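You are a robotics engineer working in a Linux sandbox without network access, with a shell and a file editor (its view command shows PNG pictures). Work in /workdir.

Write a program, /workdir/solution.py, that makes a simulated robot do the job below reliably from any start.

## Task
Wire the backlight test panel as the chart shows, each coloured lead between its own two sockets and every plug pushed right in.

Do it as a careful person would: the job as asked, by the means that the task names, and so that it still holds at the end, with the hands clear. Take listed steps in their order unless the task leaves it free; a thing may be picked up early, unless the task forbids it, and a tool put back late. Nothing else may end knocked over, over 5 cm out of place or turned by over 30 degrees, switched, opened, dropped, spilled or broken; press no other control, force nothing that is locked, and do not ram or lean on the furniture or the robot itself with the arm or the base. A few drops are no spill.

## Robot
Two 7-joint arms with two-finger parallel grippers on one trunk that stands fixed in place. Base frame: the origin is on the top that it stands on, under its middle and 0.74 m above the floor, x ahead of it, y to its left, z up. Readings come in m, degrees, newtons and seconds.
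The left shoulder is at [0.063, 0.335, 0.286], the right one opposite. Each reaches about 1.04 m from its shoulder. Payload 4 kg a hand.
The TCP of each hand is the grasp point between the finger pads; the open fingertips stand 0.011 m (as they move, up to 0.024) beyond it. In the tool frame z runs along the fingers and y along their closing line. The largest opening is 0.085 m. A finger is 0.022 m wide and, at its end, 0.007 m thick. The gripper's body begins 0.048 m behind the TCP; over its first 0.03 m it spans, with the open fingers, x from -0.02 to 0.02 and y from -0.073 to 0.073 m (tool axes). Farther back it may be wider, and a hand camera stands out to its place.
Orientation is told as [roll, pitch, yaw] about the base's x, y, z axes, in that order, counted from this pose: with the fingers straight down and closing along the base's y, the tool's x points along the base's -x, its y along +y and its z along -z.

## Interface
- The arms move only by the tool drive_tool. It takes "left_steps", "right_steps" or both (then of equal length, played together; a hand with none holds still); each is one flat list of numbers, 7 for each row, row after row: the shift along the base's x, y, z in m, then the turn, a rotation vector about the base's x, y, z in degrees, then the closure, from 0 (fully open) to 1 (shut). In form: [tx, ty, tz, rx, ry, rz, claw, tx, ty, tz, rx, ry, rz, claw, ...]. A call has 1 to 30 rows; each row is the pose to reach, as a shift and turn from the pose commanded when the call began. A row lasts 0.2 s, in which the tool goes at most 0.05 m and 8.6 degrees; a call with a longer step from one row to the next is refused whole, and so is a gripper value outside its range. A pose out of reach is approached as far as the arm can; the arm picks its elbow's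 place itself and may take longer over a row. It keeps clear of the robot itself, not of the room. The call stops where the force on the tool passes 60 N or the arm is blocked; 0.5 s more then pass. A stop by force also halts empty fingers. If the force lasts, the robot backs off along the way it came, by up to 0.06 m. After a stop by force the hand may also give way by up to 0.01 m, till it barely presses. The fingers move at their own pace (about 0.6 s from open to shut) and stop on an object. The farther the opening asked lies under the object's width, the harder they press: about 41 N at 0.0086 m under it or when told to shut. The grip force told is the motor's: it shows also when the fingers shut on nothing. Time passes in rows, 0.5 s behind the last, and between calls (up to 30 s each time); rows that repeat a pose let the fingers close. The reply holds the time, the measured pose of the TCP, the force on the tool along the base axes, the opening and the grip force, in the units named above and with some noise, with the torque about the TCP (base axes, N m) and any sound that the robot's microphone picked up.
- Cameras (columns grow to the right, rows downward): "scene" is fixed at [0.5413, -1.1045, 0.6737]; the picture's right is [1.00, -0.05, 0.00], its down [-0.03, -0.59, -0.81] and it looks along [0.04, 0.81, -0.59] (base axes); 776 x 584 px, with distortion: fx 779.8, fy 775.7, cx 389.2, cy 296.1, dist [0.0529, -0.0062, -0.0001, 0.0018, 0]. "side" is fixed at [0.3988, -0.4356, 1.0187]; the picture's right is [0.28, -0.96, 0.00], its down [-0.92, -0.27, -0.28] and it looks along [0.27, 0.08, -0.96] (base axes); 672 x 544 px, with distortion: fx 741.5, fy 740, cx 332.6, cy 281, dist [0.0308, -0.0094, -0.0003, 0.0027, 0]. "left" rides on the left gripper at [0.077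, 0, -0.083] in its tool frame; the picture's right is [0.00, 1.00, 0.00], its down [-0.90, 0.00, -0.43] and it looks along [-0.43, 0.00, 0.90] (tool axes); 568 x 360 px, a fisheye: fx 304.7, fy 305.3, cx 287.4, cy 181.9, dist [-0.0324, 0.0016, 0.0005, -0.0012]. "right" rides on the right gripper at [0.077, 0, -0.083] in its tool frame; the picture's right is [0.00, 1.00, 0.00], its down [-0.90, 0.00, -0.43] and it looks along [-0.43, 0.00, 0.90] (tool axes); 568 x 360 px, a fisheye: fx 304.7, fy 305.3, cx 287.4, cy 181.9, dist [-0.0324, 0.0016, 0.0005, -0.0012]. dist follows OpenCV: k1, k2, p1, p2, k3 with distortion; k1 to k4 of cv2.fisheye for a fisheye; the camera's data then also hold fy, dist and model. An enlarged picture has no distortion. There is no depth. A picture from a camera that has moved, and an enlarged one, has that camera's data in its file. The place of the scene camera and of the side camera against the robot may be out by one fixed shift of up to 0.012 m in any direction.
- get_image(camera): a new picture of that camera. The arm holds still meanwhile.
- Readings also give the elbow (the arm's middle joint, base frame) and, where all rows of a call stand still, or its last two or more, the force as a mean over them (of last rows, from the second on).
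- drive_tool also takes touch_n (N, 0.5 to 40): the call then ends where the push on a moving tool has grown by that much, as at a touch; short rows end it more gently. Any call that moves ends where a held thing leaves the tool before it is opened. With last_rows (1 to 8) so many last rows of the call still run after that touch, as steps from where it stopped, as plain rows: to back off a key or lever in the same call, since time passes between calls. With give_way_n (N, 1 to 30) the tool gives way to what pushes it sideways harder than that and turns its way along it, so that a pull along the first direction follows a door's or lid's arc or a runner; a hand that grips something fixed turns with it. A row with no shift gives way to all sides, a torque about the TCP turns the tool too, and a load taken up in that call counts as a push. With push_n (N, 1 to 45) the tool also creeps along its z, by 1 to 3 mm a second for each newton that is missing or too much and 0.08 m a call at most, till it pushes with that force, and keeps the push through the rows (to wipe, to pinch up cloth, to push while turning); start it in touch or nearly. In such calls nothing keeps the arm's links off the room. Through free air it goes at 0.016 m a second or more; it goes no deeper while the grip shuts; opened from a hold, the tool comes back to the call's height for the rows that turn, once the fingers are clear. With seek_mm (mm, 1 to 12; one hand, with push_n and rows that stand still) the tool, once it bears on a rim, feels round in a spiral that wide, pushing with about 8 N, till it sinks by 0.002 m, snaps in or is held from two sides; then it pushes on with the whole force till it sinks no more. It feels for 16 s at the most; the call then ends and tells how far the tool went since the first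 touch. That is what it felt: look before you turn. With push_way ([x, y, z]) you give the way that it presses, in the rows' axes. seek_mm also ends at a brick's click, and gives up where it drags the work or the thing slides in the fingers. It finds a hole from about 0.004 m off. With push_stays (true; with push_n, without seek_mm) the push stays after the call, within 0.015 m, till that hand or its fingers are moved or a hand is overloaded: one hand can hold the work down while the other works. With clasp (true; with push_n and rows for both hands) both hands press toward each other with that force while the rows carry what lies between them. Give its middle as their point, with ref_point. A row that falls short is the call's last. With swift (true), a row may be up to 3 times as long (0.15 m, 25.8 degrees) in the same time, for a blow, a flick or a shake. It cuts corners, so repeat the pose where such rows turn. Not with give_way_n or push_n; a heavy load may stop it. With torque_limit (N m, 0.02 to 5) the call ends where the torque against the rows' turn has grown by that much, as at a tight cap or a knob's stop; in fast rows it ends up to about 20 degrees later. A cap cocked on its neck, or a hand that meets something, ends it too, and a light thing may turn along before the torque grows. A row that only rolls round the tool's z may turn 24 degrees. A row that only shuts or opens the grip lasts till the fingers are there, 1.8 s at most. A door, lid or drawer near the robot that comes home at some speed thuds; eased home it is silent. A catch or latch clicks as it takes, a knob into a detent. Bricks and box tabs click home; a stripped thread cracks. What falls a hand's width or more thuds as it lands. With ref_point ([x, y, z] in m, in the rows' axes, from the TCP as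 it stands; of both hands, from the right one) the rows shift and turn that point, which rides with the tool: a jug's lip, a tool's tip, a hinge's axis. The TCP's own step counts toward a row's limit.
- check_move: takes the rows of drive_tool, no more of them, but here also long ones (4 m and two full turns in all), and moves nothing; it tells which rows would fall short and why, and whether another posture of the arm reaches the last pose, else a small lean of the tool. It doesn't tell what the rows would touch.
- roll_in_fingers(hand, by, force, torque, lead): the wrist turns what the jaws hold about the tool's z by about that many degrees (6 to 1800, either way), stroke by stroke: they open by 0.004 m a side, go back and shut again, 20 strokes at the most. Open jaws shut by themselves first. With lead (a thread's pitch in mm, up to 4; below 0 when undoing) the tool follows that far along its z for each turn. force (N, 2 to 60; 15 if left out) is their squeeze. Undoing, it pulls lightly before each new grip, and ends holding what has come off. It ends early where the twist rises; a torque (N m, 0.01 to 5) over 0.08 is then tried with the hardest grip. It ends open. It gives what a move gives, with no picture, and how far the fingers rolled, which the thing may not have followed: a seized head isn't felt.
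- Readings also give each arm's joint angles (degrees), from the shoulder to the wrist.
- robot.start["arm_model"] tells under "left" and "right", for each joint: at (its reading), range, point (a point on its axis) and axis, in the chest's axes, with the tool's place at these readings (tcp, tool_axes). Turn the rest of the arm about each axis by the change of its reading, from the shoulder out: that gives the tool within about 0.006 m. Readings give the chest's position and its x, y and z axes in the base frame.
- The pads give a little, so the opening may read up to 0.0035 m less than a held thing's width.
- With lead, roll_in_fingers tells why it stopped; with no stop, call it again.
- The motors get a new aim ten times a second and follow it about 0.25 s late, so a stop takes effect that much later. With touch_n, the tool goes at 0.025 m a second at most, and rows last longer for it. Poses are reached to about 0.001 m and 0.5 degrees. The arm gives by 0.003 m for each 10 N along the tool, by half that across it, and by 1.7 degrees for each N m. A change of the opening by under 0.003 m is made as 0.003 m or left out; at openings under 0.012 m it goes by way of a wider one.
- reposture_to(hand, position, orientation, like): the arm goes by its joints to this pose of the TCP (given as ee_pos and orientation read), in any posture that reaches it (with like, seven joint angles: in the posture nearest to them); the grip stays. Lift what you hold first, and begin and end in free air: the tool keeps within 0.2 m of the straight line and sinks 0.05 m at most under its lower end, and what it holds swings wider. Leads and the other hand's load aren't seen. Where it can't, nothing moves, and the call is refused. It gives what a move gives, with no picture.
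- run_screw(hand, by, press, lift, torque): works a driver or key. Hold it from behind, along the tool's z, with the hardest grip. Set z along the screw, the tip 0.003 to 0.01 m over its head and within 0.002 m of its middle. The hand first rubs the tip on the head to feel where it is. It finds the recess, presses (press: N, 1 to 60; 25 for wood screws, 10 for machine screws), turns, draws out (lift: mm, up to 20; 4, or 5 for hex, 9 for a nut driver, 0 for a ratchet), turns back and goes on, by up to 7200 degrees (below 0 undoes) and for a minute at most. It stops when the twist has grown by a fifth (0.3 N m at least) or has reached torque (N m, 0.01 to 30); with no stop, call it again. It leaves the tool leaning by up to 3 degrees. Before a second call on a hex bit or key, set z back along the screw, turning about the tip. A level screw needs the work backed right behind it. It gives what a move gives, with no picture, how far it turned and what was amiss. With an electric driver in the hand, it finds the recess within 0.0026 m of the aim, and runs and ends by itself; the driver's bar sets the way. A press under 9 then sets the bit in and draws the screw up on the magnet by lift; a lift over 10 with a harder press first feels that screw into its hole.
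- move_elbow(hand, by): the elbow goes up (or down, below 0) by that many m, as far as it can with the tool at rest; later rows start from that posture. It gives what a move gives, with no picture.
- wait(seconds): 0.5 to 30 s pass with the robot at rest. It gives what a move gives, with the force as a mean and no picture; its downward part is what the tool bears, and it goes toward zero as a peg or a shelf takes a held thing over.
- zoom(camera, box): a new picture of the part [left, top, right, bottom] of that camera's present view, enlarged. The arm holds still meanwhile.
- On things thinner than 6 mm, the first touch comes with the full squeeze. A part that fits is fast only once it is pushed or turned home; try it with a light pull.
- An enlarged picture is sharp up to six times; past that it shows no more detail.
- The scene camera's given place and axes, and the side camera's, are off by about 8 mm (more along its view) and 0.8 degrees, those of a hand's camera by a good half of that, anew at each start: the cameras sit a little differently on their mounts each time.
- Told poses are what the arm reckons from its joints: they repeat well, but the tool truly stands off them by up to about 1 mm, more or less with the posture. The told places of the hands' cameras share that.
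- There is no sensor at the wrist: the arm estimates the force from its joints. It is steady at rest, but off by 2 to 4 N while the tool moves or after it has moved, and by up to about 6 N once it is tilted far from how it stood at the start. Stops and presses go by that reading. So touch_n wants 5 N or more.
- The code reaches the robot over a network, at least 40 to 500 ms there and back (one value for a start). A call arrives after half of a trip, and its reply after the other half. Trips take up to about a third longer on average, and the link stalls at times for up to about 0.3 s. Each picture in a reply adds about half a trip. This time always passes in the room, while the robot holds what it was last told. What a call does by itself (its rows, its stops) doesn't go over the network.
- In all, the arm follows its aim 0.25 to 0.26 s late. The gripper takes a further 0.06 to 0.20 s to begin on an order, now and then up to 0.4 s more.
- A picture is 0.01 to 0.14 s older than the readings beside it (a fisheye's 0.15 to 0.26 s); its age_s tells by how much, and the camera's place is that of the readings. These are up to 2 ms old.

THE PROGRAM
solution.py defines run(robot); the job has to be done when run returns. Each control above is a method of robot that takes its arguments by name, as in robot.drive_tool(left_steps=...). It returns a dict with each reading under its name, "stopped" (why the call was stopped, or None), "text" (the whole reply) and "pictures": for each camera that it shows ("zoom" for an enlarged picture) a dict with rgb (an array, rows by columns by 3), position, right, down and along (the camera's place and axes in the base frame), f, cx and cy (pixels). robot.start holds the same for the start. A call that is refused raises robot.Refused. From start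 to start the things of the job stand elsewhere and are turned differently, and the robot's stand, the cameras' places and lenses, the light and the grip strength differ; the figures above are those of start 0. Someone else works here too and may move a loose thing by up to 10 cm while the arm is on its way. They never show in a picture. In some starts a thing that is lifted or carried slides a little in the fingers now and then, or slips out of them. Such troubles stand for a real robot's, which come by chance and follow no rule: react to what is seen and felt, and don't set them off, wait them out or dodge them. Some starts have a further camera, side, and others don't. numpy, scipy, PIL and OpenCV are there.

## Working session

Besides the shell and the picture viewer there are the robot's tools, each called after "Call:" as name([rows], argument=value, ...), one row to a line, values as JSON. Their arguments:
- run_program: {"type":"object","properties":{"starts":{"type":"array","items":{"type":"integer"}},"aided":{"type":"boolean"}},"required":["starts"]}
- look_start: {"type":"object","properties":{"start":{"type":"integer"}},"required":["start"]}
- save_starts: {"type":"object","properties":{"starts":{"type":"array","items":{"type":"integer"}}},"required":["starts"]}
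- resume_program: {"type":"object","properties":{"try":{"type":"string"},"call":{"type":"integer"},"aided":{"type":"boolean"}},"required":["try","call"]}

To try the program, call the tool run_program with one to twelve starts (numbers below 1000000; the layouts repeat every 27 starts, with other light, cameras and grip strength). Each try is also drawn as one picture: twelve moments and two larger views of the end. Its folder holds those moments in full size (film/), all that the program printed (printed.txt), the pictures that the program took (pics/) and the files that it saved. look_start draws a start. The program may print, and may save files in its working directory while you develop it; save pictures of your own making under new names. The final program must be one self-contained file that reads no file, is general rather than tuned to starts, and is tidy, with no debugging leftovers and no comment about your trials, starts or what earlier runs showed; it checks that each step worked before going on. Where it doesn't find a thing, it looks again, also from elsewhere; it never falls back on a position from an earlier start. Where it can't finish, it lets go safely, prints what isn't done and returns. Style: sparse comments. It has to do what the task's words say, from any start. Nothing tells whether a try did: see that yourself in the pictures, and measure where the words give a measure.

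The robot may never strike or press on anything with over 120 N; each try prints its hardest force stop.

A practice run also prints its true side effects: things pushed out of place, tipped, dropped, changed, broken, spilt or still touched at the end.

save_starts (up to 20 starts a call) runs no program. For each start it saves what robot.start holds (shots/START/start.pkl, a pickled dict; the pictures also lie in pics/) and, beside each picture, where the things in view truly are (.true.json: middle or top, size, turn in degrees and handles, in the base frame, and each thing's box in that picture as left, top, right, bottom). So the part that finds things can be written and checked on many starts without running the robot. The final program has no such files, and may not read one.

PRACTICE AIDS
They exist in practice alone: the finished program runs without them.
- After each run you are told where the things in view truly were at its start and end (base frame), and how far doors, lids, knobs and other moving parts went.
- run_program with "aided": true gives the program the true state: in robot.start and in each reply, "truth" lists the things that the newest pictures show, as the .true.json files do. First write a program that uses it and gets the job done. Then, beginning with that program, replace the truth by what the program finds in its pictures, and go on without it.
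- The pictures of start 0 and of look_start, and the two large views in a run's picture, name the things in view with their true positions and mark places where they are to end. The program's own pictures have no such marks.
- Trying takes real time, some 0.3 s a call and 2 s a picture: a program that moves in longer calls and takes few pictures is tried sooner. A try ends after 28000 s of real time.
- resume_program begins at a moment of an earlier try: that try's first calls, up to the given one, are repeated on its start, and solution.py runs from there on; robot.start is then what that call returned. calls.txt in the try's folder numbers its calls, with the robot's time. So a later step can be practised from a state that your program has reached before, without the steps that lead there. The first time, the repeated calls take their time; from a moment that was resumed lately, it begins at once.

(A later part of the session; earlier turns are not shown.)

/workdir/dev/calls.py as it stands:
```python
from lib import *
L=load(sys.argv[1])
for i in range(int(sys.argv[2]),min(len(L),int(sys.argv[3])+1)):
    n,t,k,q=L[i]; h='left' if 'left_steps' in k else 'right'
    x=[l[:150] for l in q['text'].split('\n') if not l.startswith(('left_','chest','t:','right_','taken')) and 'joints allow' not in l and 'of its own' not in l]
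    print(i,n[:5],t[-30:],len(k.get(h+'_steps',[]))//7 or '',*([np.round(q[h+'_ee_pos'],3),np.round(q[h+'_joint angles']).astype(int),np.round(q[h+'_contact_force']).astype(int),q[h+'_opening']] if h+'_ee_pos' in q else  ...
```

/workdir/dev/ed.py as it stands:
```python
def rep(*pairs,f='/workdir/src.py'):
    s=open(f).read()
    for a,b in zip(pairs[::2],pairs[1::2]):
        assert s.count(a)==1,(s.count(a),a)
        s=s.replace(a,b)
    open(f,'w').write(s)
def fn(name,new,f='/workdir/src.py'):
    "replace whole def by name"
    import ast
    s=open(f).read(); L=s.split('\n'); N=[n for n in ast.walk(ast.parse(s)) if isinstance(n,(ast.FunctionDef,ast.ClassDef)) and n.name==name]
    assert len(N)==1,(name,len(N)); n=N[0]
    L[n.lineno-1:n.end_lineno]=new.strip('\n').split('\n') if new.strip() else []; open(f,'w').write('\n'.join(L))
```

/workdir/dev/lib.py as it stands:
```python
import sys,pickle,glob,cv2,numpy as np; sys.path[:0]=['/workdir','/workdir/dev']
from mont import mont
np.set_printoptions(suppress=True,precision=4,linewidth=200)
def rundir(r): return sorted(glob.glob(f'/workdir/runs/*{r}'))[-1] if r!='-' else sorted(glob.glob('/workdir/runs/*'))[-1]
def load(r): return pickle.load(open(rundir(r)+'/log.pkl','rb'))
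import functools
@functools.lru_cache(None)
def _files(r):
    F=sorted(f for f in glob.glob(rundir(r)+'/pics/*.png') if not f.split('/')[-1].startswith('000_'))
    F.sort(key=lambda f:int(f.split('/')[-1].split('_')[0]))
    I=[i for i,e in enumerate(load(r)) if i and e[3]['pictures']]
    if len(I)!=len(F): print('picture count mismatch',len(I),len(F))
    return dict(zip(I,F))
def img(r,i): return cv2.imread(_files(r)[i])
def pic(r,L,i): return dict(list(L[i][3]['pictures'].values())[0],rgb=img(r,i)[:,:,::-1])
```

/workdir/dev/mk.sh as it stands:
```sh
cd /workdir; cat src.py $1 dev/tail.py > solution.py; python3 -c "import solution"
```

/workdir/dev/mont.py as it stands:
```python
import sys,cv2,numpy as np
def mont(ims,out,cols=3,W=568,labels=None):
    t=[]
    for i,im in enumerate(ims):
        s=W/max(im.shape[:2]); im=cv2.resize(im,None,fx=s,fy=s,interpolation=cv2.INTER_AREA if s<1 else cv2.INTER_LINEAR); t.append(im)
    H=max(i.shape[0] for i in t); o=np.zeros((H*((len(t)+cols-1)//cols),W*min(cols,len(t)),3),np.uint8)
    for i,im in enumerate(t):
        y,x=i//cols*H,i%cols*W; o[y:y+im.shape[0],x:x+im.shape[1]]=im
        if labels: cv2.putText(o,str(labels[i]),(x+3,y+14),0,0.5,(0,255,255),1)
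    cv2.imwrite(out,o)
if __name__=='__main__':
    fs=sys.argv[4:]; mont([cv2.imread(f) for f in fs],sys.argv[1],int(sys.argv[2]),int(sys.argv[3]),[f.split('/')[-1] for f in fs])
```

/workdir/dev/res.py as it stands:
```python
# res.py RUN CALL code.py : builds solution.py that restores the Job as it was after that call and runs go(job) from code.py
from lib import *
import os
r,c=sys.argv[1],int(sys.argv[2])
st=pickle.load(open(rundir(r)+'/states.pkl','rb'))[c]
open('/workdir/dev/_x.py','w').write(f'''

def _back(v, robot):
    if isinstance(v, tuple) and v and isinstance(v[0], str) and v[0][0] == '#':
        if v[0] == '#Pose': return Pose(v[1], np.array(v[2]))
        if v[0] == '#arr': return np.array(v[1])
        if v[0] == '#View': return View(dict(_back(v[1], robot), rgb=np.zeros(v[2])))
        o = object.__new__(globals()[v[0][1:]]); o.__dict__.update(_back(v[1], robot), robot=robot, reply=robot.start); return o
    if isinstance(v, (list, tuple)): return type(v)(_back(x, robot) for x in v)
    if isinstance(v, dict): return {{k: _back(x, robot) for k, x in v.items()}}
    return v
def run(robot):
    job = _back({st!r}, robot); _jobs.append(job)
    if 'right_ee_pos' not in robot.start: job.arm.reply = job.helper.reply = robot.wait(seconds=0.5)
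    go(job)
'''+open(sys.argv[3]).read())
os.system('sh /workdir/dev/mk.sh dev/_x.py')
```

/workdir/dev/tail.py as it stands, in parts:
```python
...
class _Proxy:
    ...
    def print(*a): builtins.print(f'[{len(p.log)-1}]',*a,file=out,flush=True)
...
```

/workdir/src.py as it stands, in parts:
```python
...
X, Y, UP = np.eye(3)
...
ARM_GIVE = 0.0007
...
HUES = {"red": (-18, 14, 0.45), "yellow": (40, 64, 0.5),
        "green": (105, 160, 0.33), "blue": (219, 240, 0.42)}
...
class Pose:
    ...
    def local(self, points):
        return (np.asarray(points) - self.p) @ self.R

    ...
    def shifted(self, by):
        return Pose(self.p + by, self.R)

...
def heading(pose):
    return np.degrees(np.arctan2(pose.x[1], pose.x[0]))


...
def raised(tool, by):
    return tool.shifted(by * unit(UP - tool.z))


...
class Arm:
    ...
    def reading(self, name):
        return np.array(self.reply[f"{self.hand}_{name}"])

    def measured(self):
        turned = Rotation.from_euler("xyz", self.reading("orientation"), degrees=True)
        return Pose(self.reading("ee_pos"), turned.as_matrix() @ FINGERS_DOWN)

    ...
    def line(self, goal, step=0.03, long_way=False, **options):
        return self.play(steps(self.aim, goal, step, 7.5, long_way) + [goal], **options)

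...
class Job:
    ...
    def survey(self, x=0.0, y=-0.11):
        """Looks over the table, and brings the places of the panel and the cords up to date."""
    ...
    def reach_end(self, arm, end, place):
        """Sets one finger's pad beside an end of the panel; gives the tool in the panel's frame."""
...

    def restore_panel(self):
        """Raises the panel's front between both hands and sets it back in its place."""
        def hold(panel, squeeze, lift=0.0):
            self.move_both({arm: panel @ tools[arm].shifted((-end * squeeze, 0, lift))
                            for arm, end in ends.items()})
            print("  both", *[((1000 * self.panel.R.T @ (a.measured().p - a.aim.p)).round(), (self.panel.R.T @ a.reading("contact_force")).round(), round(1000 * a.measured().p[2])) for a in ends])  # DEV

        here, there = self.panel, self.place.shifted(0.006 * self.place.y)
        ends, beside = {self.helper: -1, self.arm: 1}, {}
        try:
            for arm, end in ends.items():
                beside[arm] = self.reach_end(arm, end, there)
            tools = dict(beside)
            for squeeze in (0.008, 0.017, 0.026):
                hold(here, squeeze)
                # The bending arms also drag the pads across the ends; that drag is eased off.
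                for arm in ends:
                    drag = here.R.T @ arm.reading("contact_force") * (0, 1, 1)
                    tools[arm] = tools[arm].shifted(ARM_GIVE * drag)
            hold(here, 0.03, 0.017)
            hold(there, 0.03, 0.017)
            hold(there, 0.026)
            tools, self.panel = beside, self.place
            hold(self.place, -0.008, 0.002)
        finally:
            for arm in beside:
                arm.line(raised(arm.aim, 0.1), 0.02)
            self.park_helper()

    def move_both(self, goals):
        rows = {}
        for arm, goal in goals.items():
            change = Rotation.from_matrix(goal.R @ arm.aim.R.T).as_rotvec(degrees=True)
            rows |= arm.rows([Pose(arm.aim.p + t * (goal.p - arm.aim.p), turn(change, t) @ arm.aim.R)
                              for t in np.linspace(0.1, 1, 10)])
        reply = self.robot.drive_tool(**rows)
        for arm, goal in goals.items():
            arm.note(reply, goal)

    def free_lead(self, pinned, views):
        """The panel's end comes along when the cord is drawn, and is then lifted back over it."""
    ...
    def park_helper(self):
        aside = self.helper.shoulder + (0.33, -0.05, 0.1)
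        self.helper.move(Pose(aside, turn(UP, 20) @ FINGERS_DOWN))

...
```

```bash
cd /workdir/dev && python3 -c "
from lib import *
L=load('022_start61')
for i in (74,75,76,77,132,133):
    print(i,L[i][3]['stopped']); 
print(L[75][3]['text'])
"; cat show.py
```

```text
74 None
75 stopped in row 10 (left hand): the arm was blocked (hand on something outside); the commanded pose is now the measured one
76 stopped in row 10 (right hand): the arm was blocked (hand on something outside); the commanded pose is now the measured one
77 None
132 None
133 stopped in row 10 (right hand): the arm was blocked (hand on something outside); the commanded pose is now the measured one
t: 113.6
left_ee_pos: [0.5592, -0.1761, 0.062]
left_orientation: [39.5, 19.2, -143.1]
left_contact_force: [0.2, -0.4, -0.4]
left_ft_torque: [-0.25, -0.19, 0.17]
left_opening: 0.0853
left_grasp_force: 0.0
left_joint angles: [55.9, 51.7, 7.7, 94.1, 124.8, 10.8, 154.7]
left_elbow: [0.25, 0.0591, 0.5459]
right_ee_pos: [0.7569, -0.4351, 0.0613]
right_orientation: [-29.2, 57.0, -174.1]
right_contact_force: [4.6, 0.1, -1.3]
right_ft_torque: [-0.22, 0.04, -0.18]
right_opening: 0.0853
right_grasp_force: 0.1
right_joint angles: [-58.9, 85.2, -65.2, 78.7, 8.7, 21.3, 63.5]
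right_elbow: [0.268, -0.6931, 0.3271]
left joints allow a turn about the tool's z of: [70.0, -360.0]
right joints allow a turn about the tool's z of: [290.0, -150.0]
chest position: [0.0, 0.0, 0.2856]
chest axes: [[1.0, 0.0, 0.0], [0.0, 1.0, 0.0], [0.0, 0.0, 1.0]]
stops so far: 1
stopped in row 10 (left hand): the arm was blocked (hand on something outside); the commanded pose is now the measured one
# show.py run cols W tag-or-index...
from lib import *
r=sys.argv[1]; L=load(r); tags=sys.argv[4:]
S=[(i,t) for i,(n,t,k,q) in enumerate(L) if i and q['pictures'] and any(x==str(i) or (not x.isdigit() and x in t) for x in tags)]
mont([img(r,i) for i,t in S],'/workdir/out/a.jpg',int(sys.argv[2]),int(sys.argv[3]),[f'{i} {t.split("/")[-1]}' for i,t in S])
```

```bash
cd /workdir && cat > dev/h1.py <<'E'
def go(job):
    r=job.robot; here=job.panel; there=job.place.shifted(0.006*job.place.y)
    ends={job.helper:-1,job.arm:1}
    def show(tag,reply):
        for a in ends: a.reply=reply
        print(tag,reply['t'],*[((1000*here.local(a.measured().p)).round(),(here.R.T@a.reading('contact_force')).round()) for a in ends],reply['stopped'],[l for l in reply['text'].split('\n') if not l.startswith(('left','right','chest','t:'))])
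        q=r.get_image(camera='scene')
        print('   ',[{k:v for k,v in t.items() if k not in('box','size')} for t in q['truth'] if 'panel' in str(t.get('name'))] if isinstance(q['truth'],list) else str(q['truth'])[:300])
    job.move_both({a:a.aim.shifted(-0.012*e*here.x) for a,e in ends.items()})
    show('touch',job.arm.reply)
    def clasp(shifts):
        rows=[float(v) for s in shifts for v in (*s,0,0,0,0)]
        mid=(job.helper.measured().p-job.arm.measured().p)/2
        return r.drive_tool(left_steps=rows,right_steps=rows,clasp=True,push_n=30,ref_point=[float(v) for v in mid])
    show('clasp',clasp([0*UP]*6))
    show('lift',clasp([t*UP for t in np.linspace(0.002,0.02,10)]))
    show('carry',clasp([t*here.y for t in np.linspace(0.003,0.03,10)]))
    show('lower',clasp([-t*UP for t in np.linspace(0.002,0.02,10)]))
E
cd dev && python3 calls.py 022_start78 66 73 && python3 res.py 022_start78 72 /workdir/dev/h1.py && sed -n 70,75p ../runs/022_start78/calls.txt | cut -c1-120; cat tr.py
```

```text
66 check ore_panel/reach_end/move/route 8 every row is in reach
67 drive tore_panel/reach_end/move/line 18 [ 0.485 -0.039  0.207] [  4  35 -58 111  82  37 176] [-4 -2  1] 0.0851
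68 drive tore_panel/reach_end/move/line 7 [ 0.516 -0.148  0.147] [ 32  44 -32 107 120  35 175] [-4 -4  1] 0.0851
69 drive d/restore_panel/reach_end/line 7 [ 0.546 -0.168  0.065] [ 41  53 -15 101 136  30 155] [-3 -3  2] 0.0851
70 check ore_panel/reach_end/move/route 4 every row is in reach
71 drive tore_panel/reach_end/move/line 9 [ 0.72  -0.476  0.13 ] [-65  78 -66  79   3  32  65] [-3 -2 -2] 0.0851
72 drive d/restore_panel/reach_end/line 8 [ 0.755 -0.444  0.053] [-59  86 -64  74   4  27  68] [-2 -1 -2] 0.0851
73 drive d/restore_panel/hold/move_both 10 [ 0.552 -0.175  0.064] [ 45  52 -10  98 133  25 156] [-11   8   7] 0.0856
70 79.8 s check_move
71 82.2 s drive_tool
72 84.4 s drive_tool
73 86.9 s drive_tool
74 89.5 s drive_tool
75 92.0 s drive_tool
# tr.py run name a b : truth changes in panel frame
from lib import *
from src import flat_pose
L=load(sys.argv[1]); seen=[]
P=next(t for e in L for t in e[3].get('truth',[]) if 'panel' in t['name']); P=flat_pose(*P['centre'][:2],P['yaw'])@flat_pose(0,-.03,0)
for i in range(int(sys.argv[3]),min(len(L),int(sys.argv[4])+1)):
    if not L[i][3]['pictures']: continue
    for t in L[i][3].get('truth',[]):
        key=(t['name'],tuple(t['centre']))
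        if any(n in t['name'] for n in sys.argv[2].split(',')) and key not in seen:
            seen.append(key); print(i,L[i][1][-18:],t['name'][:10],(1000*P.local(t['centre'])).round().astype(int),t['yaw'],t['tilt'])
```

Call:
resume_program(try="022_start78", call=72, aided=true)

```text
start 78: the program ran to its end; ended at 97 s after 10 calls; force stops 0; side effects: tl panel is still touched; picture: runs/023_start78/film.png
truly, at the start (base frame, m): red patch lead middle [0.501, -0.333, 0.004]; red banana plug middle [0.388, -0.195, 0.006], turned -165.0 degrees; red banana plug middle [0.611, -0.474, 0.006], turned 80.0 degrees; yellow patch lead middle [0.765, -0.389, 0.003]; yellow banana plug middle [0.607, -0.305, 0.006], turned -179.0 degrees; yellow banana plug middle [0.923, -0.472, 0.006], turned 154.0 degrees; green patch lead middle [0.644, -0.487, 0.005]; green banana plug middle [0.477, -0.476, 0.006], turned 45.0 degrees; green banana plug middle [0.802, -0.565, 0.006], turned -145.0 degrees; blue patch lead middle [0.547, -0.386, 0.003]; blue banana plug middle [0.387, -0.307, 0.006], turned 168.0 degrees; blue banana plug middle [0.707, -0.465, 0.006], turned 165.0 degrees; wiring chart middle [0.837, -0.153, 0.133], turned -45.0 degrees; backlight test panel middle [0.712, -0.273, 0.028], turned -45.0 degrees
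truly, at the end (base frame, m): red patch lead middle [0.501, -0.333, 0.004]; red banana plug middle [0.388, -0.195, 0.006], turned -165.0 degrees; red banana plug middle [0.611, -0.474, 0.006], turned 80.0 degrees; yellow patch lead middle [0.722, -0.424, 0.003]; yellow banana plug middle [0.601, -0.304, 0.006], turned 99.0 degrees; yellow banana plug middle [0.766, -0.575, 0.007], turned -60.0 degrees; green patch lead middle [0.644, -0.487, 0.006]; green banana plug middle [0.477, -0.476, 0.006], turned 45.0 degrees; green banana plug middle [0.802, -0.565, 0.006], turned 177.0 degrees; blue patch lead middle [0.547, -0.386, 0.003]; blue banana plug middle [0.387, -0.307, 0.006], turned 168.0 degrees; blue banana plug middle [0.707, -0.465, 0.006], turned 165.0 degrees; backlight test panel middle [0.706, -0.28, 0.029], turned -54.0 degrees; wiring chart middle [0.84, -0.151, 0.133], turned -46.0 degrees; green lithium cell middle [0.937, -0.623, 0.038], turned -33.0 degrees; green lithium cell middle [0.906, -0.654, 0.038], turned -70.0 degrees
```

```bash
cd /workdir && sed 's/array//g;s/[(),]//g;s/  */ /g' runs/023_start78/out.txt | cut -c1-420; cd dev; python3 show.py 023_start78 3 500 show
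```

```text
[1] touch 86.9 [-172. -10. 64.] [-7. -5. 6.] [157. -10. 53.] [ 5. -1. -3.] None []
[2] [{'name': 'backlight test panel' 'centre': [0.686 -0.287 0.028] 'yaw': -53.0 'tilt': 0 'foot_top_z': [0.0 0.057]}]
[3] clasp 88.8 [-170. -9. 62.] [-36. -5. 12.] [157. -14. 53.] [24. 4. -7.] None []
[4] [{'name': 'backlight test panel' 'centre': [0.685 -0.289 0.028] 'yaw': -53.0 'tilt': 0 'foot_top_z': [0.0 0.057]}]
[5] lift 91.5 [-168. -8. 68.] [-32. -4. -2.] [158. -18. 69.] [ 26. -3. -14.] None []
[6] [{'name': 'backlight test panel' 'centre': [0.685 -0.291 0.031] 'yaw': -54.0 'tilt': 3 'foot_top_z': [0.0 0.063]}]
[7] carry 94.1 [-165. 16. 70.] [-29. -9. 0.] [161. 8. 71.] [ 30. -6. -12.] None []
[8] [{'name': 'backlight test panel' 'centre': [0.706 -0.279 0.032] 'yaw': -54.0 'tilt': 4 'foot_top_z': [0.0 0.064]}]
[9] lower 96.8 [-164. 16. 64.] [-36. -10. 17.] [161. 8. 65.] [ 24. -10. 8.] None []
[10] [{'name': 'backlight test panel' 'centre': [0.706 -0.28 0.029] 'yaw': -54.0 'tilt': 0 'foot_top_z': [0.0 0.058]}]
```

View /workdir/out/a.jpg

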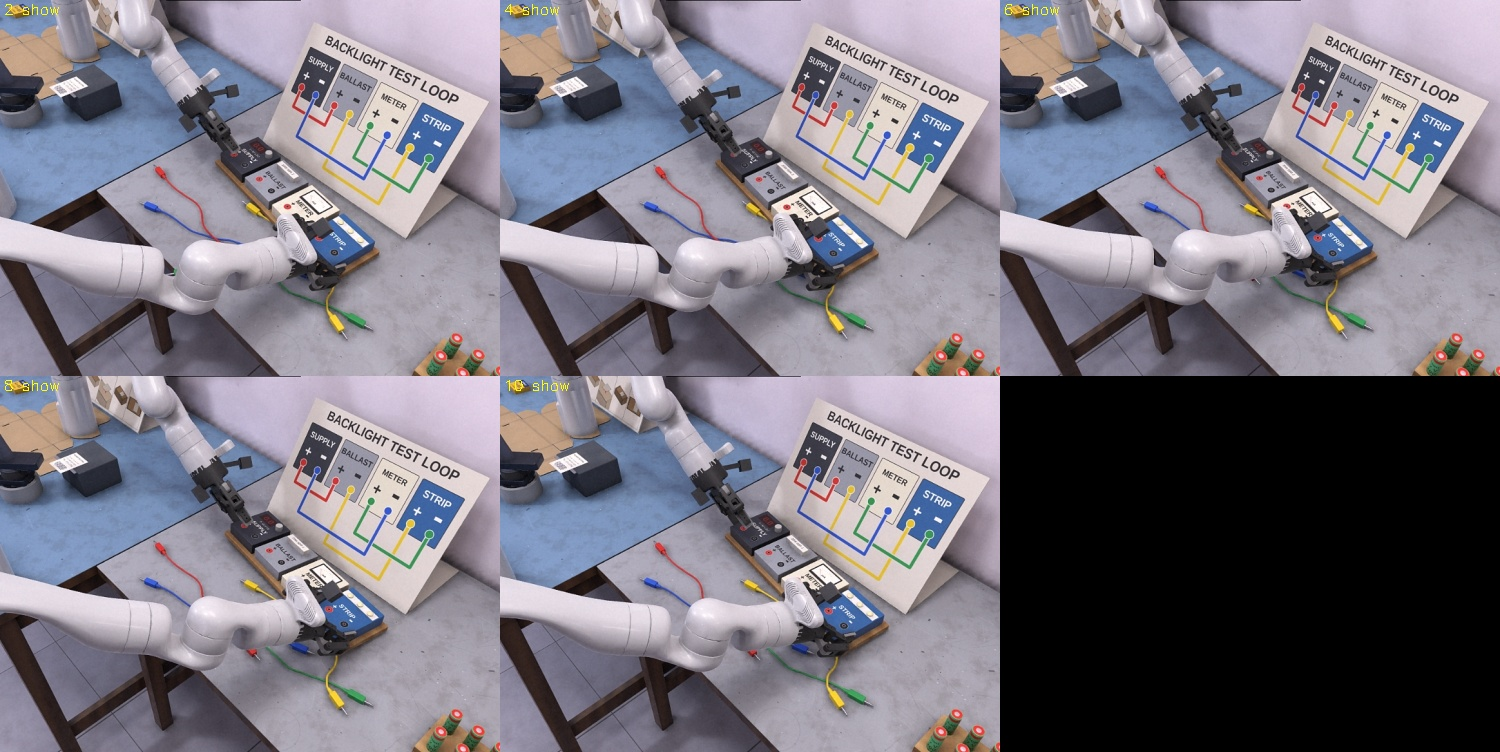

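```bash
cd /workdir && cp src.py dev/src_v4.py && cd dev && cat > e_.py <<'E'
from ed import *
fn('restore_panel','''    def restore_panel(self):
        """Raises the panel's front between both hands and sets it back in its place."""
        def hold(panel, force, lift=0.0):
            self.move_both({arm: (panel @ tools[arm]).shifted(lift * UP) for arm in ends},
                           clasp=True, push_n=force)
            print("  both", *[((1000 * panel.local(a.measured().p)).round(), (self.panel.R.T @ a.reading("contact_force")).round()) for a in ends], self.arm.reply["stopped"])  # DEV

        here, there = self.panel, self.place.shifted(0.006 * self.place.y)
        ends, tools = {self.helper: -1, self.arm: 1}, {}
        try:
            for arm, end in ends.items():
                tools[arm] = self.reach_end(arm, end, there)
            for force in (12, 24, 36):
                hold(here, force)
                # The bending arms press unevenly and drag the pads aside; that is eased off.
                for arm, end in ends.items():
                    drag = here.R.T @ arm.reading("contact_force") - end * force * X
                    tools[arm] = tools[arm].shifted(ARM_GIVE * drag)
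            hold(here, 36, 0.017)
            hold(there, 36, 0.017)
            hold(there, 24)
            self.panel = self.place
            hold(self.place, 6)
            self.move_both({arm: arm.aim.shifted(0.016 * end * self.place.x) for arm, end in ends.items()})
        finally:
            for arm in tools:
                arm.aim = arm.measured()
                arm.line(raised(arm.aim, 0.1), 0.02)
                arm.aim = arm.measured()
            self.park_helper()
''')
rep('def move_both(self, goals):','def move_both(self, goals, **options):','self.robot.drive_tool(**rows)','self.robot.drive_tool(**rows, **options)')
E
cat ed.py; python3 e_.py; cat > h2.py <<'E'
def go(job):
    _mb=Job.move_both
    def mb(self,*a,**k):
        _mb(self,*a,**k)
        q=job.robot.get_image(camera='scene')
        print('     ',[(t['centre'],t['yaw'],t['tilt']) for t in q['truth'] if 'panel' in str(t.get('name'))])
    Job.move_both=mb
    job.restore_panel()
    Job.move_both=_mb
    for _ in range(3):
        views = job.survey()
        pinned = [c for c in HUES if job.pinned(c)]
        if not pinned and not job.place: break
        job.free_lead(pinned, views)
    print("panel", job.panel.p, heading(job.panel))
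E
python3 res.py 022_start78 65 /workdir/dev/h2.py
```

```text
def rep(*pairs,f='/workdir/src.py'):
    s=open(f).read()
    for a,b in zip(pairs[::2],pairs[1::2]):
        assert s.count(a)==1,(s.count(a),a)
        s=s.replace(a,b)
    open(f,'w').write(s)
def fn(name,new,f='/workdir/src.py'):
    "replace whole def by name"
    import ast
    s=open(f).read(); L=s.split('\n'); N=[n for n in ast.walk(ast.parse(s)) if isinstance(n,(ast.FunctionDef,ast.ClassDef)) and n.name==name]
    assert len(N)==1,(name,len(N)); n=N[0]
    L[n.lineno-1:n.end_lineno]=new.strip('\n').split('\n') if new.strip() else []; open(f,'w').write('\n'.join(L))
```

Call:
resume_program(try="022_start78", call=65, aided=true)

```text
start 78: the program ran to its end; ended at 225 s after 115 calls; force stops 0; side effects: none; picture: runs/024_start78/film.png
truly, at the start (base frame, m): red patch lead middle [0.501, -0.333, 0.004]; red banana plug middle [0.388, -0.195, 0.006], turned -165.0 degrees; red banana plug middle [0.611, -0.474, 0.006], turned 80.0 degrees; yellow patch lead middle [0.765, -0.389, 0.003]; yellow banana plug middle [0.607, -0.305, 0.006], turned -179.0 degrees; yellow banana plug middle [0.923, -0.472, 0.006], turned 154.0 degrees; green patch lead middle [0.644, -0.487, 0.005]; green banana plug middle [0.477, -0.476, 0.006], turned 45.0 degrees; green banana plug middle [0.802, -0.565, 0.006], turned -145.0 degrees; blue patch lead middle [0.547, -0.386, 0.003]; blue banana plug middle [0.387, -0.307, 0.006], turned 168.0 degrees; blue banana plug middle [0.707, -0.465, 0.006], turned 165.0 degrees; wiring chart middle [0.837, -0.153, 0.133], turned -45.0 degrees; backlight test panel middle [0.712, -0.273, 0.028], turned -45.0 degrees
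truly, at the end (base frame, m): red patch lead middle [0.501, -0.333, 0.004]; red banana plug middle [0.388, -0.195, 0.006], turned -165.0 degrees; red banana plug middle [0.611, -0.474, 0.006], turned 69.0 degrees; yellow patch lead middle [0.734, -0.428, 0.003]; yellow banana plug middle [0.613, -0.315, 0.006], turned 145.0 degrees; yellow banana plug middle [0.738, -0.575, 0.007], turned -100.0 degrees; green patch lead middle [0.651, -0.481, 0.006]; green banana plug middle [0.478, -0.475, 0.006], turned 45.0 degrees; green banana plug middle [0.804, -0.563, 0.006], turned 166.0 degrees; blue patch lead middle [0.547, -0.386, 0.003]; blue banana plug middle [0.387, -0.307, 0.006], turned 168.0 degrees; blue banana plug middle [0.707, -0.465, 0.006], turned 165.0 degrees; green lithium cell middle [0.906, -0.654, 0.038], turned -70.0 degrees; green lithium cell middle [0.937, -0.623, 0.038], turned -33.0 degrees; green lithium cell middle [0.931, -0.68, 0.038], turned -46.0 degrees; green lithium cell middle [0.962, -0.648, 0.038], turned -59.0 degrees
```

```bash
cd /workdir && sed 's/array//g;s/[(),]//g;s/  */ /g' runs/024_start78/out.txt | cut -c1-220; cd dev; python3 show.py 024_start78 4 400 survey
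```

```text
[9] [[0.686 -0.287 0.028] -53.0 0]
[9] both [-171. -10. 63.] [-16. -5. 6.] [157. -11. 54.] [10. 1. -4.] None
[11] [[0.686 -0.288 0.028] -53.0 0]
[11] both [-171. -10. 63.] [-24. -2. 5.] [156. -12. 54.] [21. 4. -4.] None
[13] [[0.686 -0.288 0.028] -53.0 0]
[13] both [-170. -10. 62.] [-40. -0. 8.] [156. -12. 53.] [30. 5. -3.] None
[15] [[0.682 -0.29 0.028] -54.0 0]
[15] both [-170. -11. 61.] [ 0. -4. 3.] [156. -15. 60.] [ 0. -2. -3.] stopped in row 10 left hand: the arm was blocked hand on something outside; the commanded pose is now the measured one
[17] [[0.707 -0.282 0.028] -47.0 0]
[17] both [-168. -17. 68.] [-4. -5. 5.] [159. -12. 62.] [-1. -3. -3.] stopped in row 10 left hand: the arm was blocked hand on something outside; the commanded pose is now the measured one
[19] [[0.707 -0.282 0.028] -47.0 0]
[19] both [-169. -18. 69.] [-21. -7. 1.] [158. -15. 60.] [24. -3. 9.] None
[21] [[0.707 -0.282 0.028] -47.0 0]
[21] both [-172. -14. 78.] [-4. -3. 2.] [158. -8. 52.] [12. -2. 2.] None
[23] [[0.707 -0.282 0.028] -47.0 0]
[37] free 0.017 ['yellow']
[47] pre 1.0 [ 0.1 0.1 -1.1] 0.017
[51] turn -32 0
[52] turn -32 0
[53] draw [-4.1536 6.2392 -4.5 ] None
[66] free 0.045 ['yellow']
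[74] both [-171. -10. 63.] [-18. -4. 8.] [157. -11. 54.] [ 9. 1. -6.] None
[75] both [-171. -10. 63.] [-23. -3. 4.] [156. -12. 53.] [23. 3. -5.] None
[76] both [-169. -10. 62.] [-43. -2. 8.] [156. -11. 52.] [28. 5. 0.] None
[77] both [-169. -11. 63.] [-0. -5. 3.] [158. -13. 59.] [ 0. -3. -2.] stopped in row 10 left hand: the arm was blocked hand on something outside; the commanded pose is now the measured one
[78] both [-165. -19. 70.] [-6. -5. 4.] [163. -16. 63.] [ 0. -4. -2.] stopped in row 10 right hand: the arm was blocked hand on something outside; the commanded pose is now the measured one
[79] both [-167. -18. 71.] [-1. -5. 3.] [160. -18. 61.] [ 0. -1. -2.] stopped in row 10 right hand: the arm was blocked hand on something outside; the commanded pose is now the measured one
[80] both [-175. -16. 80.] [-1. -3. 2.] [161. -11. 54.] [16. -4. 6.] None
[95] free 0.021 ['yellow']
[105] pre 1.0 [-0.5 0.5 -0.8] 0.017
[109] turn -24 -24
[110] turn -24 0
[111] draw [-2.6155 6.1367 -3.9 ] None
[115] panel [ 0.6859 -0.307 0. ] -46.95938593947061
picture count mismatch 29 30
```

View /workdir/out/a.jpg

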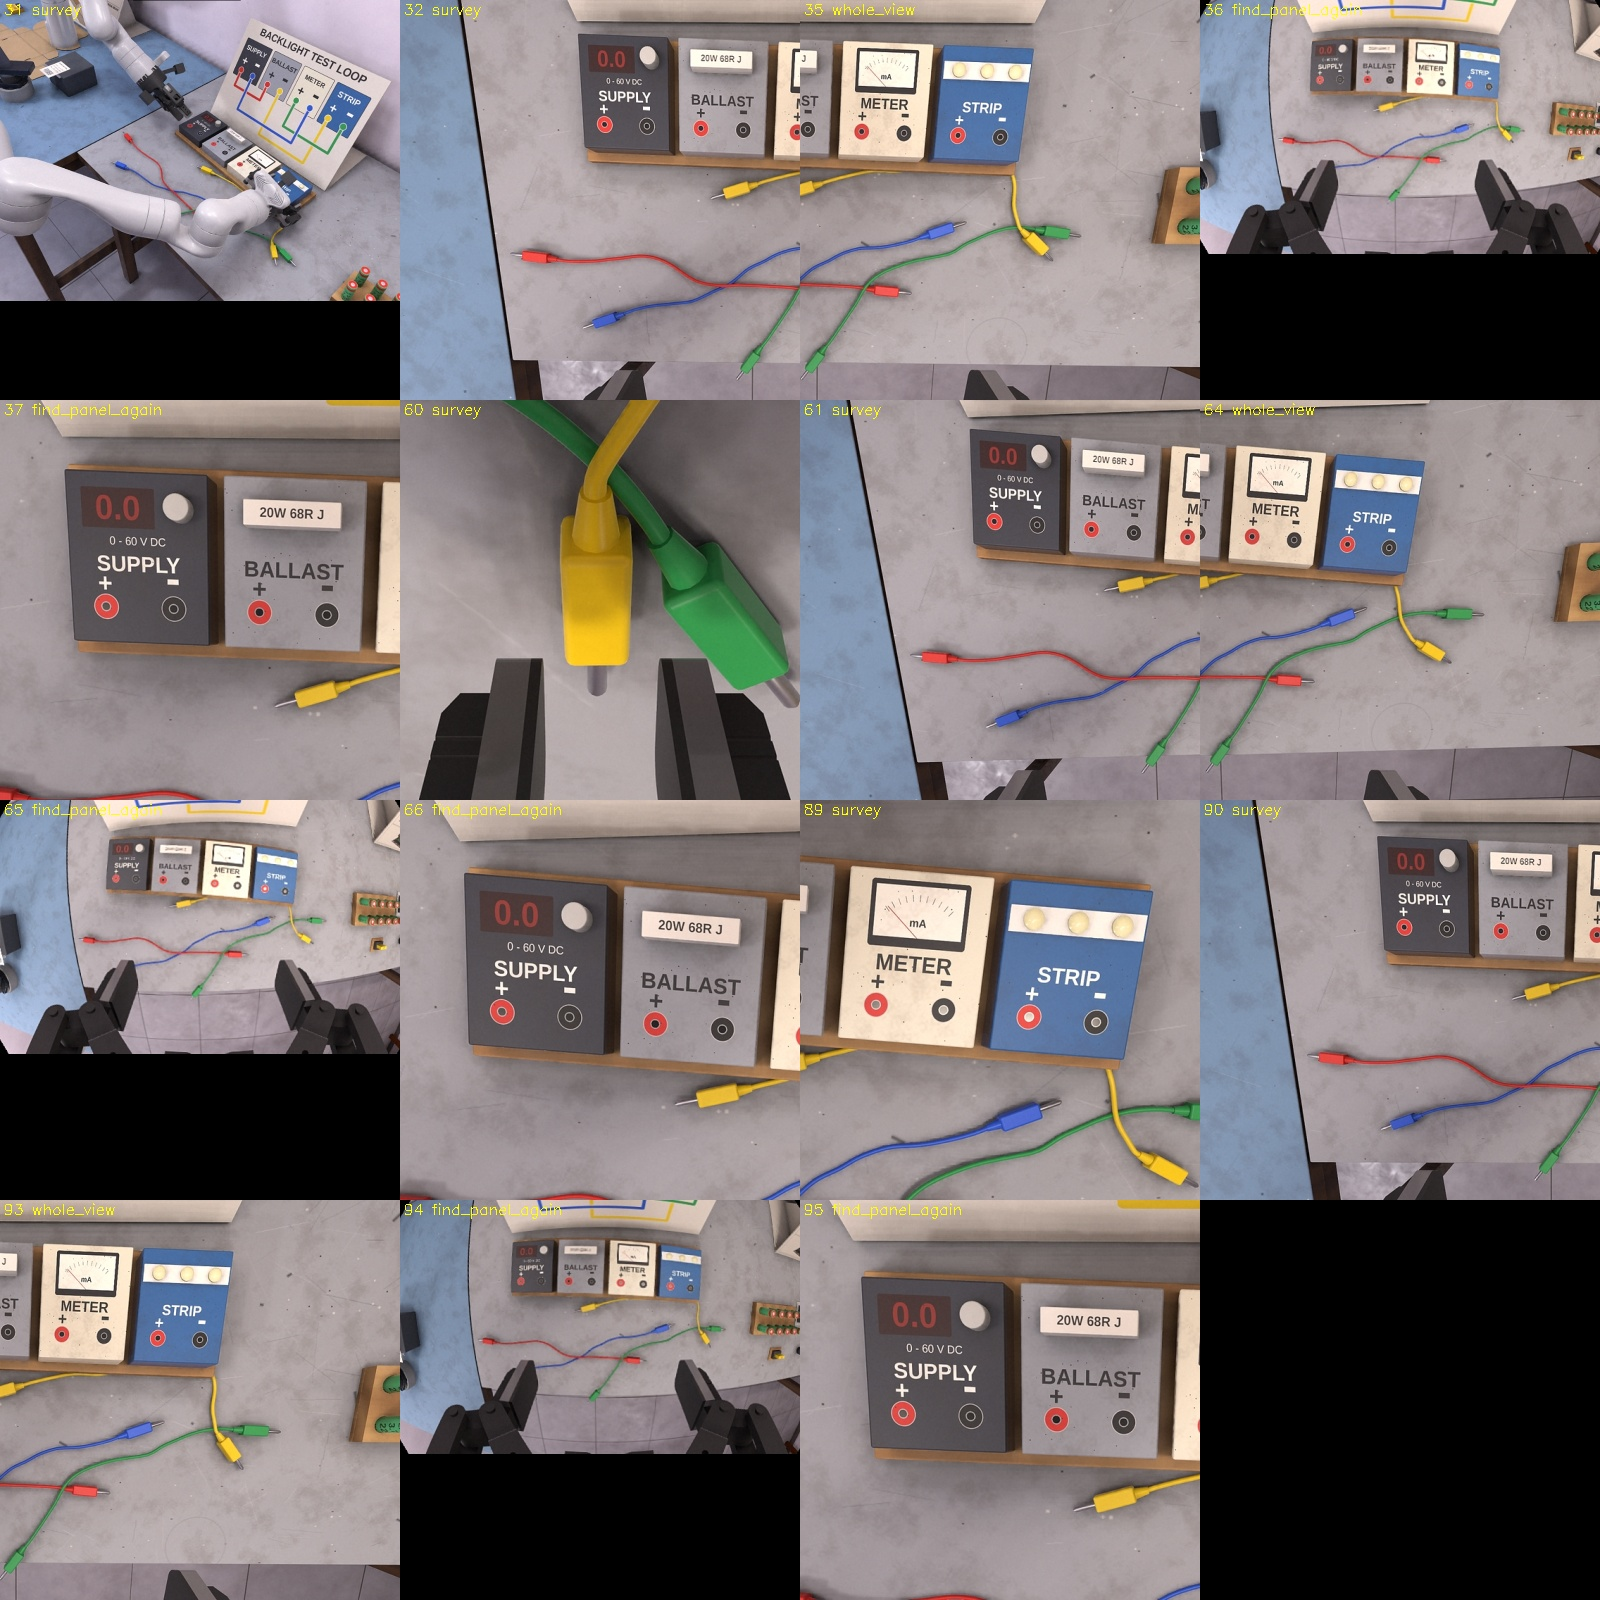

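```bash
cd /workdir; for r in 020_start7 020_start24 021_start28 021_start33 021_start34 021_start51 022_start60; do echo $r; grep -h "both\|free\|draw" runs/$r/out.txt | sed 's/array//g;s/[(),]//g;s/  */ /g;s/\. / /g;s/\.\]/]/g' | cut -c1-120 | head -9; done; ls dev
```

```text
020_start7
[34] free 0.0 ['yellow']
[49] draw [-5.5708 5.1784 -4 ] None
[62] free 0.055 ['yellow']
[71] both [15.5 -2 0.6] [19 7 -2] [-14.3 1.4 -2.1] [-29 -5 9]
[72] both [15.1 -5.2 -3.4] [21 3 -7] [-14.9 3.6 -13.1] [-25 -3 -7]
[73] both [19.4 -8.9 -2.2] [24 -0 -6] [-12 -0.3 -11.4] [-23 -6 -5]
[74] both [19.4 -5.5 10.2] [19 -2 9] [-11 -1 3.1] [-26 -6 13]
[75] both [-1.3 -0.6 -0.4] [ 0 -0 -0] [ 0 -0 0] [-1 0 2]
[89] free 0.0 ['yellow']
020_start24
[34] free 0.0 ['yellow']
[50] draw [-4.9574 7.8889 -1.6 ] None
[63] free 0.061 ['yellow']
[72] both [15.4 -2.9 0 ] [22 7 -4] [-14.8 1.8 -2.7] [-28 -4 5]
[73] both [15.2 -5.7 -3.6] [21 3 -9] [-15.2 4.3 -12.8] [-26 -0 -9]
[74] both [19 -9.2 -3.3] [23 1 -7] [-12.9 -1 -12.4] [-23 -4 -6]
[75] both [19.4 -6.4 9.8] [18 -1 8] [-11.8 -1.9 2.8] [-28 -7 13]
[76] both [-0.2 -0.4 0 ] [-1 -0 1] [-0.3 0 -0.4] [1 0 0]
[90] free 0.0 ['yellow']
021_start28
[34] free 0.0 ['yellow']
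[49] draw [ 0.4286 1.5544 -0.5 ] None
[62] free 0.042 []
[71] both [-18.3 0 -3.2] [-33 -1 11] [19.3 -7.8 0.2] [26 4 -7]
[72] both [-20.1 2.4 -15.1] [-26 -1 -4] [ 17.7 -11.5 -5.4] [ 25 0 -11]
[73] both [-18 0.4 -14.4] [-25 -2 -3] [ 19 -13.4 -4.1] [ 22 -4 -10]
[74] both [-17.7 -1.1 -6.2] [-31 0 8] [ 19.1 -13.9 3.9] [15 -8 2]
[75] both [-0.1 -0.2 -0.2] [-1 2 -1] [-0.1 -0.3 -0 ] [-1 2 1]
[84] free 0.005 []
021_start33
[34] free 0.0 ['yellow']
[50] draw [ 7.8679 6.1275 -3.7 ] None
[63] free 0.065 ['yellow']
[72] both [-17.6 0.9 -3.3] [-34 1 8] [19.6 -8.9 0.1] [30 -1 -8]
[73] both [-18.9 3.8 -13 ] [-29 1 -5] [ 18 -11.7 -6 ] [ 28 -2 -12]
[74] both [-16.5 0.9 -12 ] [-26 -1 -3] [ 19.5 -14.5 -3.3] [ 26 -8 -11]
[75] both [-16.2 0.6 -6.5] [-28 -1 4] [ 19.5 -15.6 3 ] [ 20 -10 -0]
[76] both [ 0.5 -0.6 0.6] [ 2 -1 -0] [0.2 0 0.1] [-0 -1 -1]
[85] free 0.006 []
021_start34
[34] free 0.0 ['yellow']
[50] draw [-6.2238 8.6258 -2.6 ] None
[63] free 0.054 ['yellow']
[71] both [-18 0.6 -3.4] [-37 -3 9] [20.5 -3.2 0.5] [25 9 -5]
[72] both [-18 1.9 -17.7] [-28 -1 -10] [20.8 -7.1 -3.6] [ 23 -1 -10]
[73] both [-7.9 -4.2 -5.8] [-16 -7 -2] [-0.3 0.2 -0.2] [-1 -3 0]
[74] both [-8.2 -0.6 -0.2] [-18 -3 6] [ 4.8 0.9 11.6] [ 0 1 13]
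[75] both [-0 0.2 0.5] [-1 -1 -2] [-3.8 3.5 7.7] [-6 1 9]
[89] free 0.047 ['yellow']
021_start51
[34] free 0.0 ['yellow']
[50] draw [-4.7123 10.3679 -0.5 ] None
[63] free 0.061 ['yellow']
[71] both [-17.9 1 -2.7] [-34 -1 10] [20.5 -4.4 0.4] [25 4 -5]
[72] both [-17.9 2.2 -16.9] [-25 1 -8] [20.2 -7.6 -4.6] [ 25 2 -10]
[73] both [-8.3 -3.7 -7.3] [-14 -4 -2] [-0.2 0.4 -0.1] [ 3 -1 1]
[74] both [-8.1 -1.3 0.5] [-17 -4 8] [ 3.4 1.5 11.9] [ 2 -2 14]
[75] both [ 0.3 0.5 -0 ] [ 1 -1 -0] [-2.7 3.7 7.5] [-1 1 10]
[89] free 0.038 ['yellow']
022_start60
[34] free 0.0 ['yellow']
[51] draw [ 9.0336 7.2342 -5.3 ] None
[64] free 0.06 ['yellow']
[73] both [-7 -1 -2] [-15 -0 4] 64 [ 8 -2 1] [18 5 -1] 54
[74] both [-15 -0 -5] [-29 0 5] 63 [16 -7 1] [29 5 -4] 53
[75] both [-23 0 -10] [-37 -2 4] 62 [ 25 -10 3] [30 1 -1] 53
[76] both [-26 5 -21] [-31 -1 -8] 71 [29 -9 -3] [29 3 -7] 63
[77] both [0 0 0] [-2 -0 0] 69 [0 0 0] [4 2 0] 65
[78] both [-23 12 -5] [-33 5 12] 69 [ 21 -14 9] [22 -7 7] 59
_x.py
base.py
calls.py
e1.py
e2.py
e3.py
e4.py
e5.py
e6.py
e7.py
e_.py
ed.py
g1.py
g2.py
g3.py
h1.py
h2.py
lib.py
mk.sh
mont.py
rep.py
res.py
show.py
src_v1.py
src_v2.py
src_v3.py
src_v4.py
summ.py
t1.py
t10.py
t11.py
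t12.py
t13.py
t14.py
t15.py
t16.py
t17.py
t2.py
t3.py
t4.py
t5.py
t6.py
tail.py
tr.py
x1.py
```

```bash
cd /workdir/dev && sed -i "s/    if len(I)!=len(F): print('picture count mismatch',len(I),len(F))/    F=F[len(F)-len(I):]/" lib.py && cat > e_.py <<'E'
from ed import *
rep('for force in (12, 24, 36):','for force in (16, 28):','hold(here, 36, 0.017)','hold(here, 28, 0.016)','hold(there, 36, 0.017)','hold(there, 28, 0.016)','hold(there, 24)','hold(there, 22)','np.linspace(0.1, 1, 10)','np.linspace(0, 1, 17)[1:]')
E
python3 e_.py; cat > o.sh <<'E'
sed 's/array//g;s/np.float64//g;s/[(),]//g;s/  */ /g;s/\. / /g;s/\.\]/]/g;s/\[ /[/g' | cut -c1-${1:-200}
E
python3 res.py 022_start78 65 /workdir/dev/h2.py
```

```text
(no output)
```

Call:
resume_program(try="022_start78", call=65, aided=true)

```text
start 78: the program ran to its end; ended at 124 s after 34 calls; force stops 0; side effects: none; picture: runs/025_start78/film.png
truly, at the start (base frame, m): red patch lead middle [0.501, -0.333, 0.004]; red banana plug middle [0.388, -0.195, 0.006], turned -165.0 degrees; red banana plug middle [0.611, -0.474, 0.006], turned 80.0 degrees; yellow patch lead middle [0.765, -0.389, 0.003]; yellow banana plug middle [0.607, -0.305, 0.006], turned -179.0 degrees; yellow banana plug middle [0.923, -0.472, 0.006], turned 154.0 degrees; green patch lead middle [0.644, -0.487, 0.005]; green banana plug middle [0.477, -0.476, 0.006], turned 45.0 degrees; green banana plug middle [0.802, -0.565, 0.006], turned -145.0 degrees; blue patch lead middle [0.547, -0.386, 0.003]; blue banana plug middle [0.387, -0.307, 0.006], turned 168.0 degrees; blue banana plug middle [0.707, -0.465, 0.006], turned 165.0 degrees; wiring chart middle [0.837, -0.153, 0.133], turned -45.0 degrees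; backlight test panel middle [0.712, -0.273, 0.028], turned -45.0 degrees
truly, at the end (base frame, m): red patch lead middle [0.501, -0.333, 0.004]; red banana plug middle [0.388, -0.195, 0.006], turned -165.0 degrees; red banana plug middle [0.611, -0.474, 0.006], turned 80.0 degrees; yellow patch lead middle [0.721, -0.423, 0.003]; yellow banana plug middle [0.6, -0.302, 0.006], turned 112.0 degrees; yellow banana plug middle [0.766, -0.574, 0.007], turned -125.0 degrees; green patch lead middle [0.644, -0.487, 0.006]; green banana plug middle [0.477, -0.476, 0.006], turned 45.0 degrees; green banana plug middle [0.802, -0.565, 0.006], turned -177.0 degrees; blue patch lead middle [0.547, -0.386, 0.003]; blue banana plug middle [0.387, -0.307, 0.006], turned 168.0 degrees; blue banana plug middle [0.707, -0.465, 0.006], turned 165.0 degrees; backlight test panel middle [0.709, -0.276, 0.028], turned -44.0 degrees
```

```bash
cd /workdir && sh dev/o.sh < runs/025_start78/out.txt; cd dev; python3 show.py 025_start78 4 400 survey
```

```text
[9] [[0.686 -0.287 0.028] -53.0 0]
[9] both [-171 -10 63] [-21 -5 10] [157 -12 54] [12 1 -5] None
[11] [[0.685 -0.288 0.028] -53.0 0]
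[11] both [-170 -10 62] [-29 -2 4] [156 -13 53] [25 3 -3] None
[13] [[0.684 -0.288 0.032] -54.0 4]
[13] both [-171 -9 69] [-28 1 -6] [155 -17 61] [27 -1 -13] None
[15] [[0.71 -0.277 0.033] -45.0 5]
[15] both [-169 -19 74] [-25 -7 -2] [158 -18 61] [30 -2 -12] None
[17] [[0.709 -0.276 0.028] -44.0 0]
[17] both [-170 -21 70] [-23 -8 8] [157 -17 54] [21 -7 1] None
[19] [[0.709 -0.276 0.028] -44.0 0]
[19] both [-172 -18 74] [-4 -1 1] [157 -6 51] [9 -1 0] None
[21] [[0.709 -0.276 0.028] -44.0 0]
[30] free 0.005 []
[34] panel [0.689 -0.298 0 ] -44.29408452729255
```

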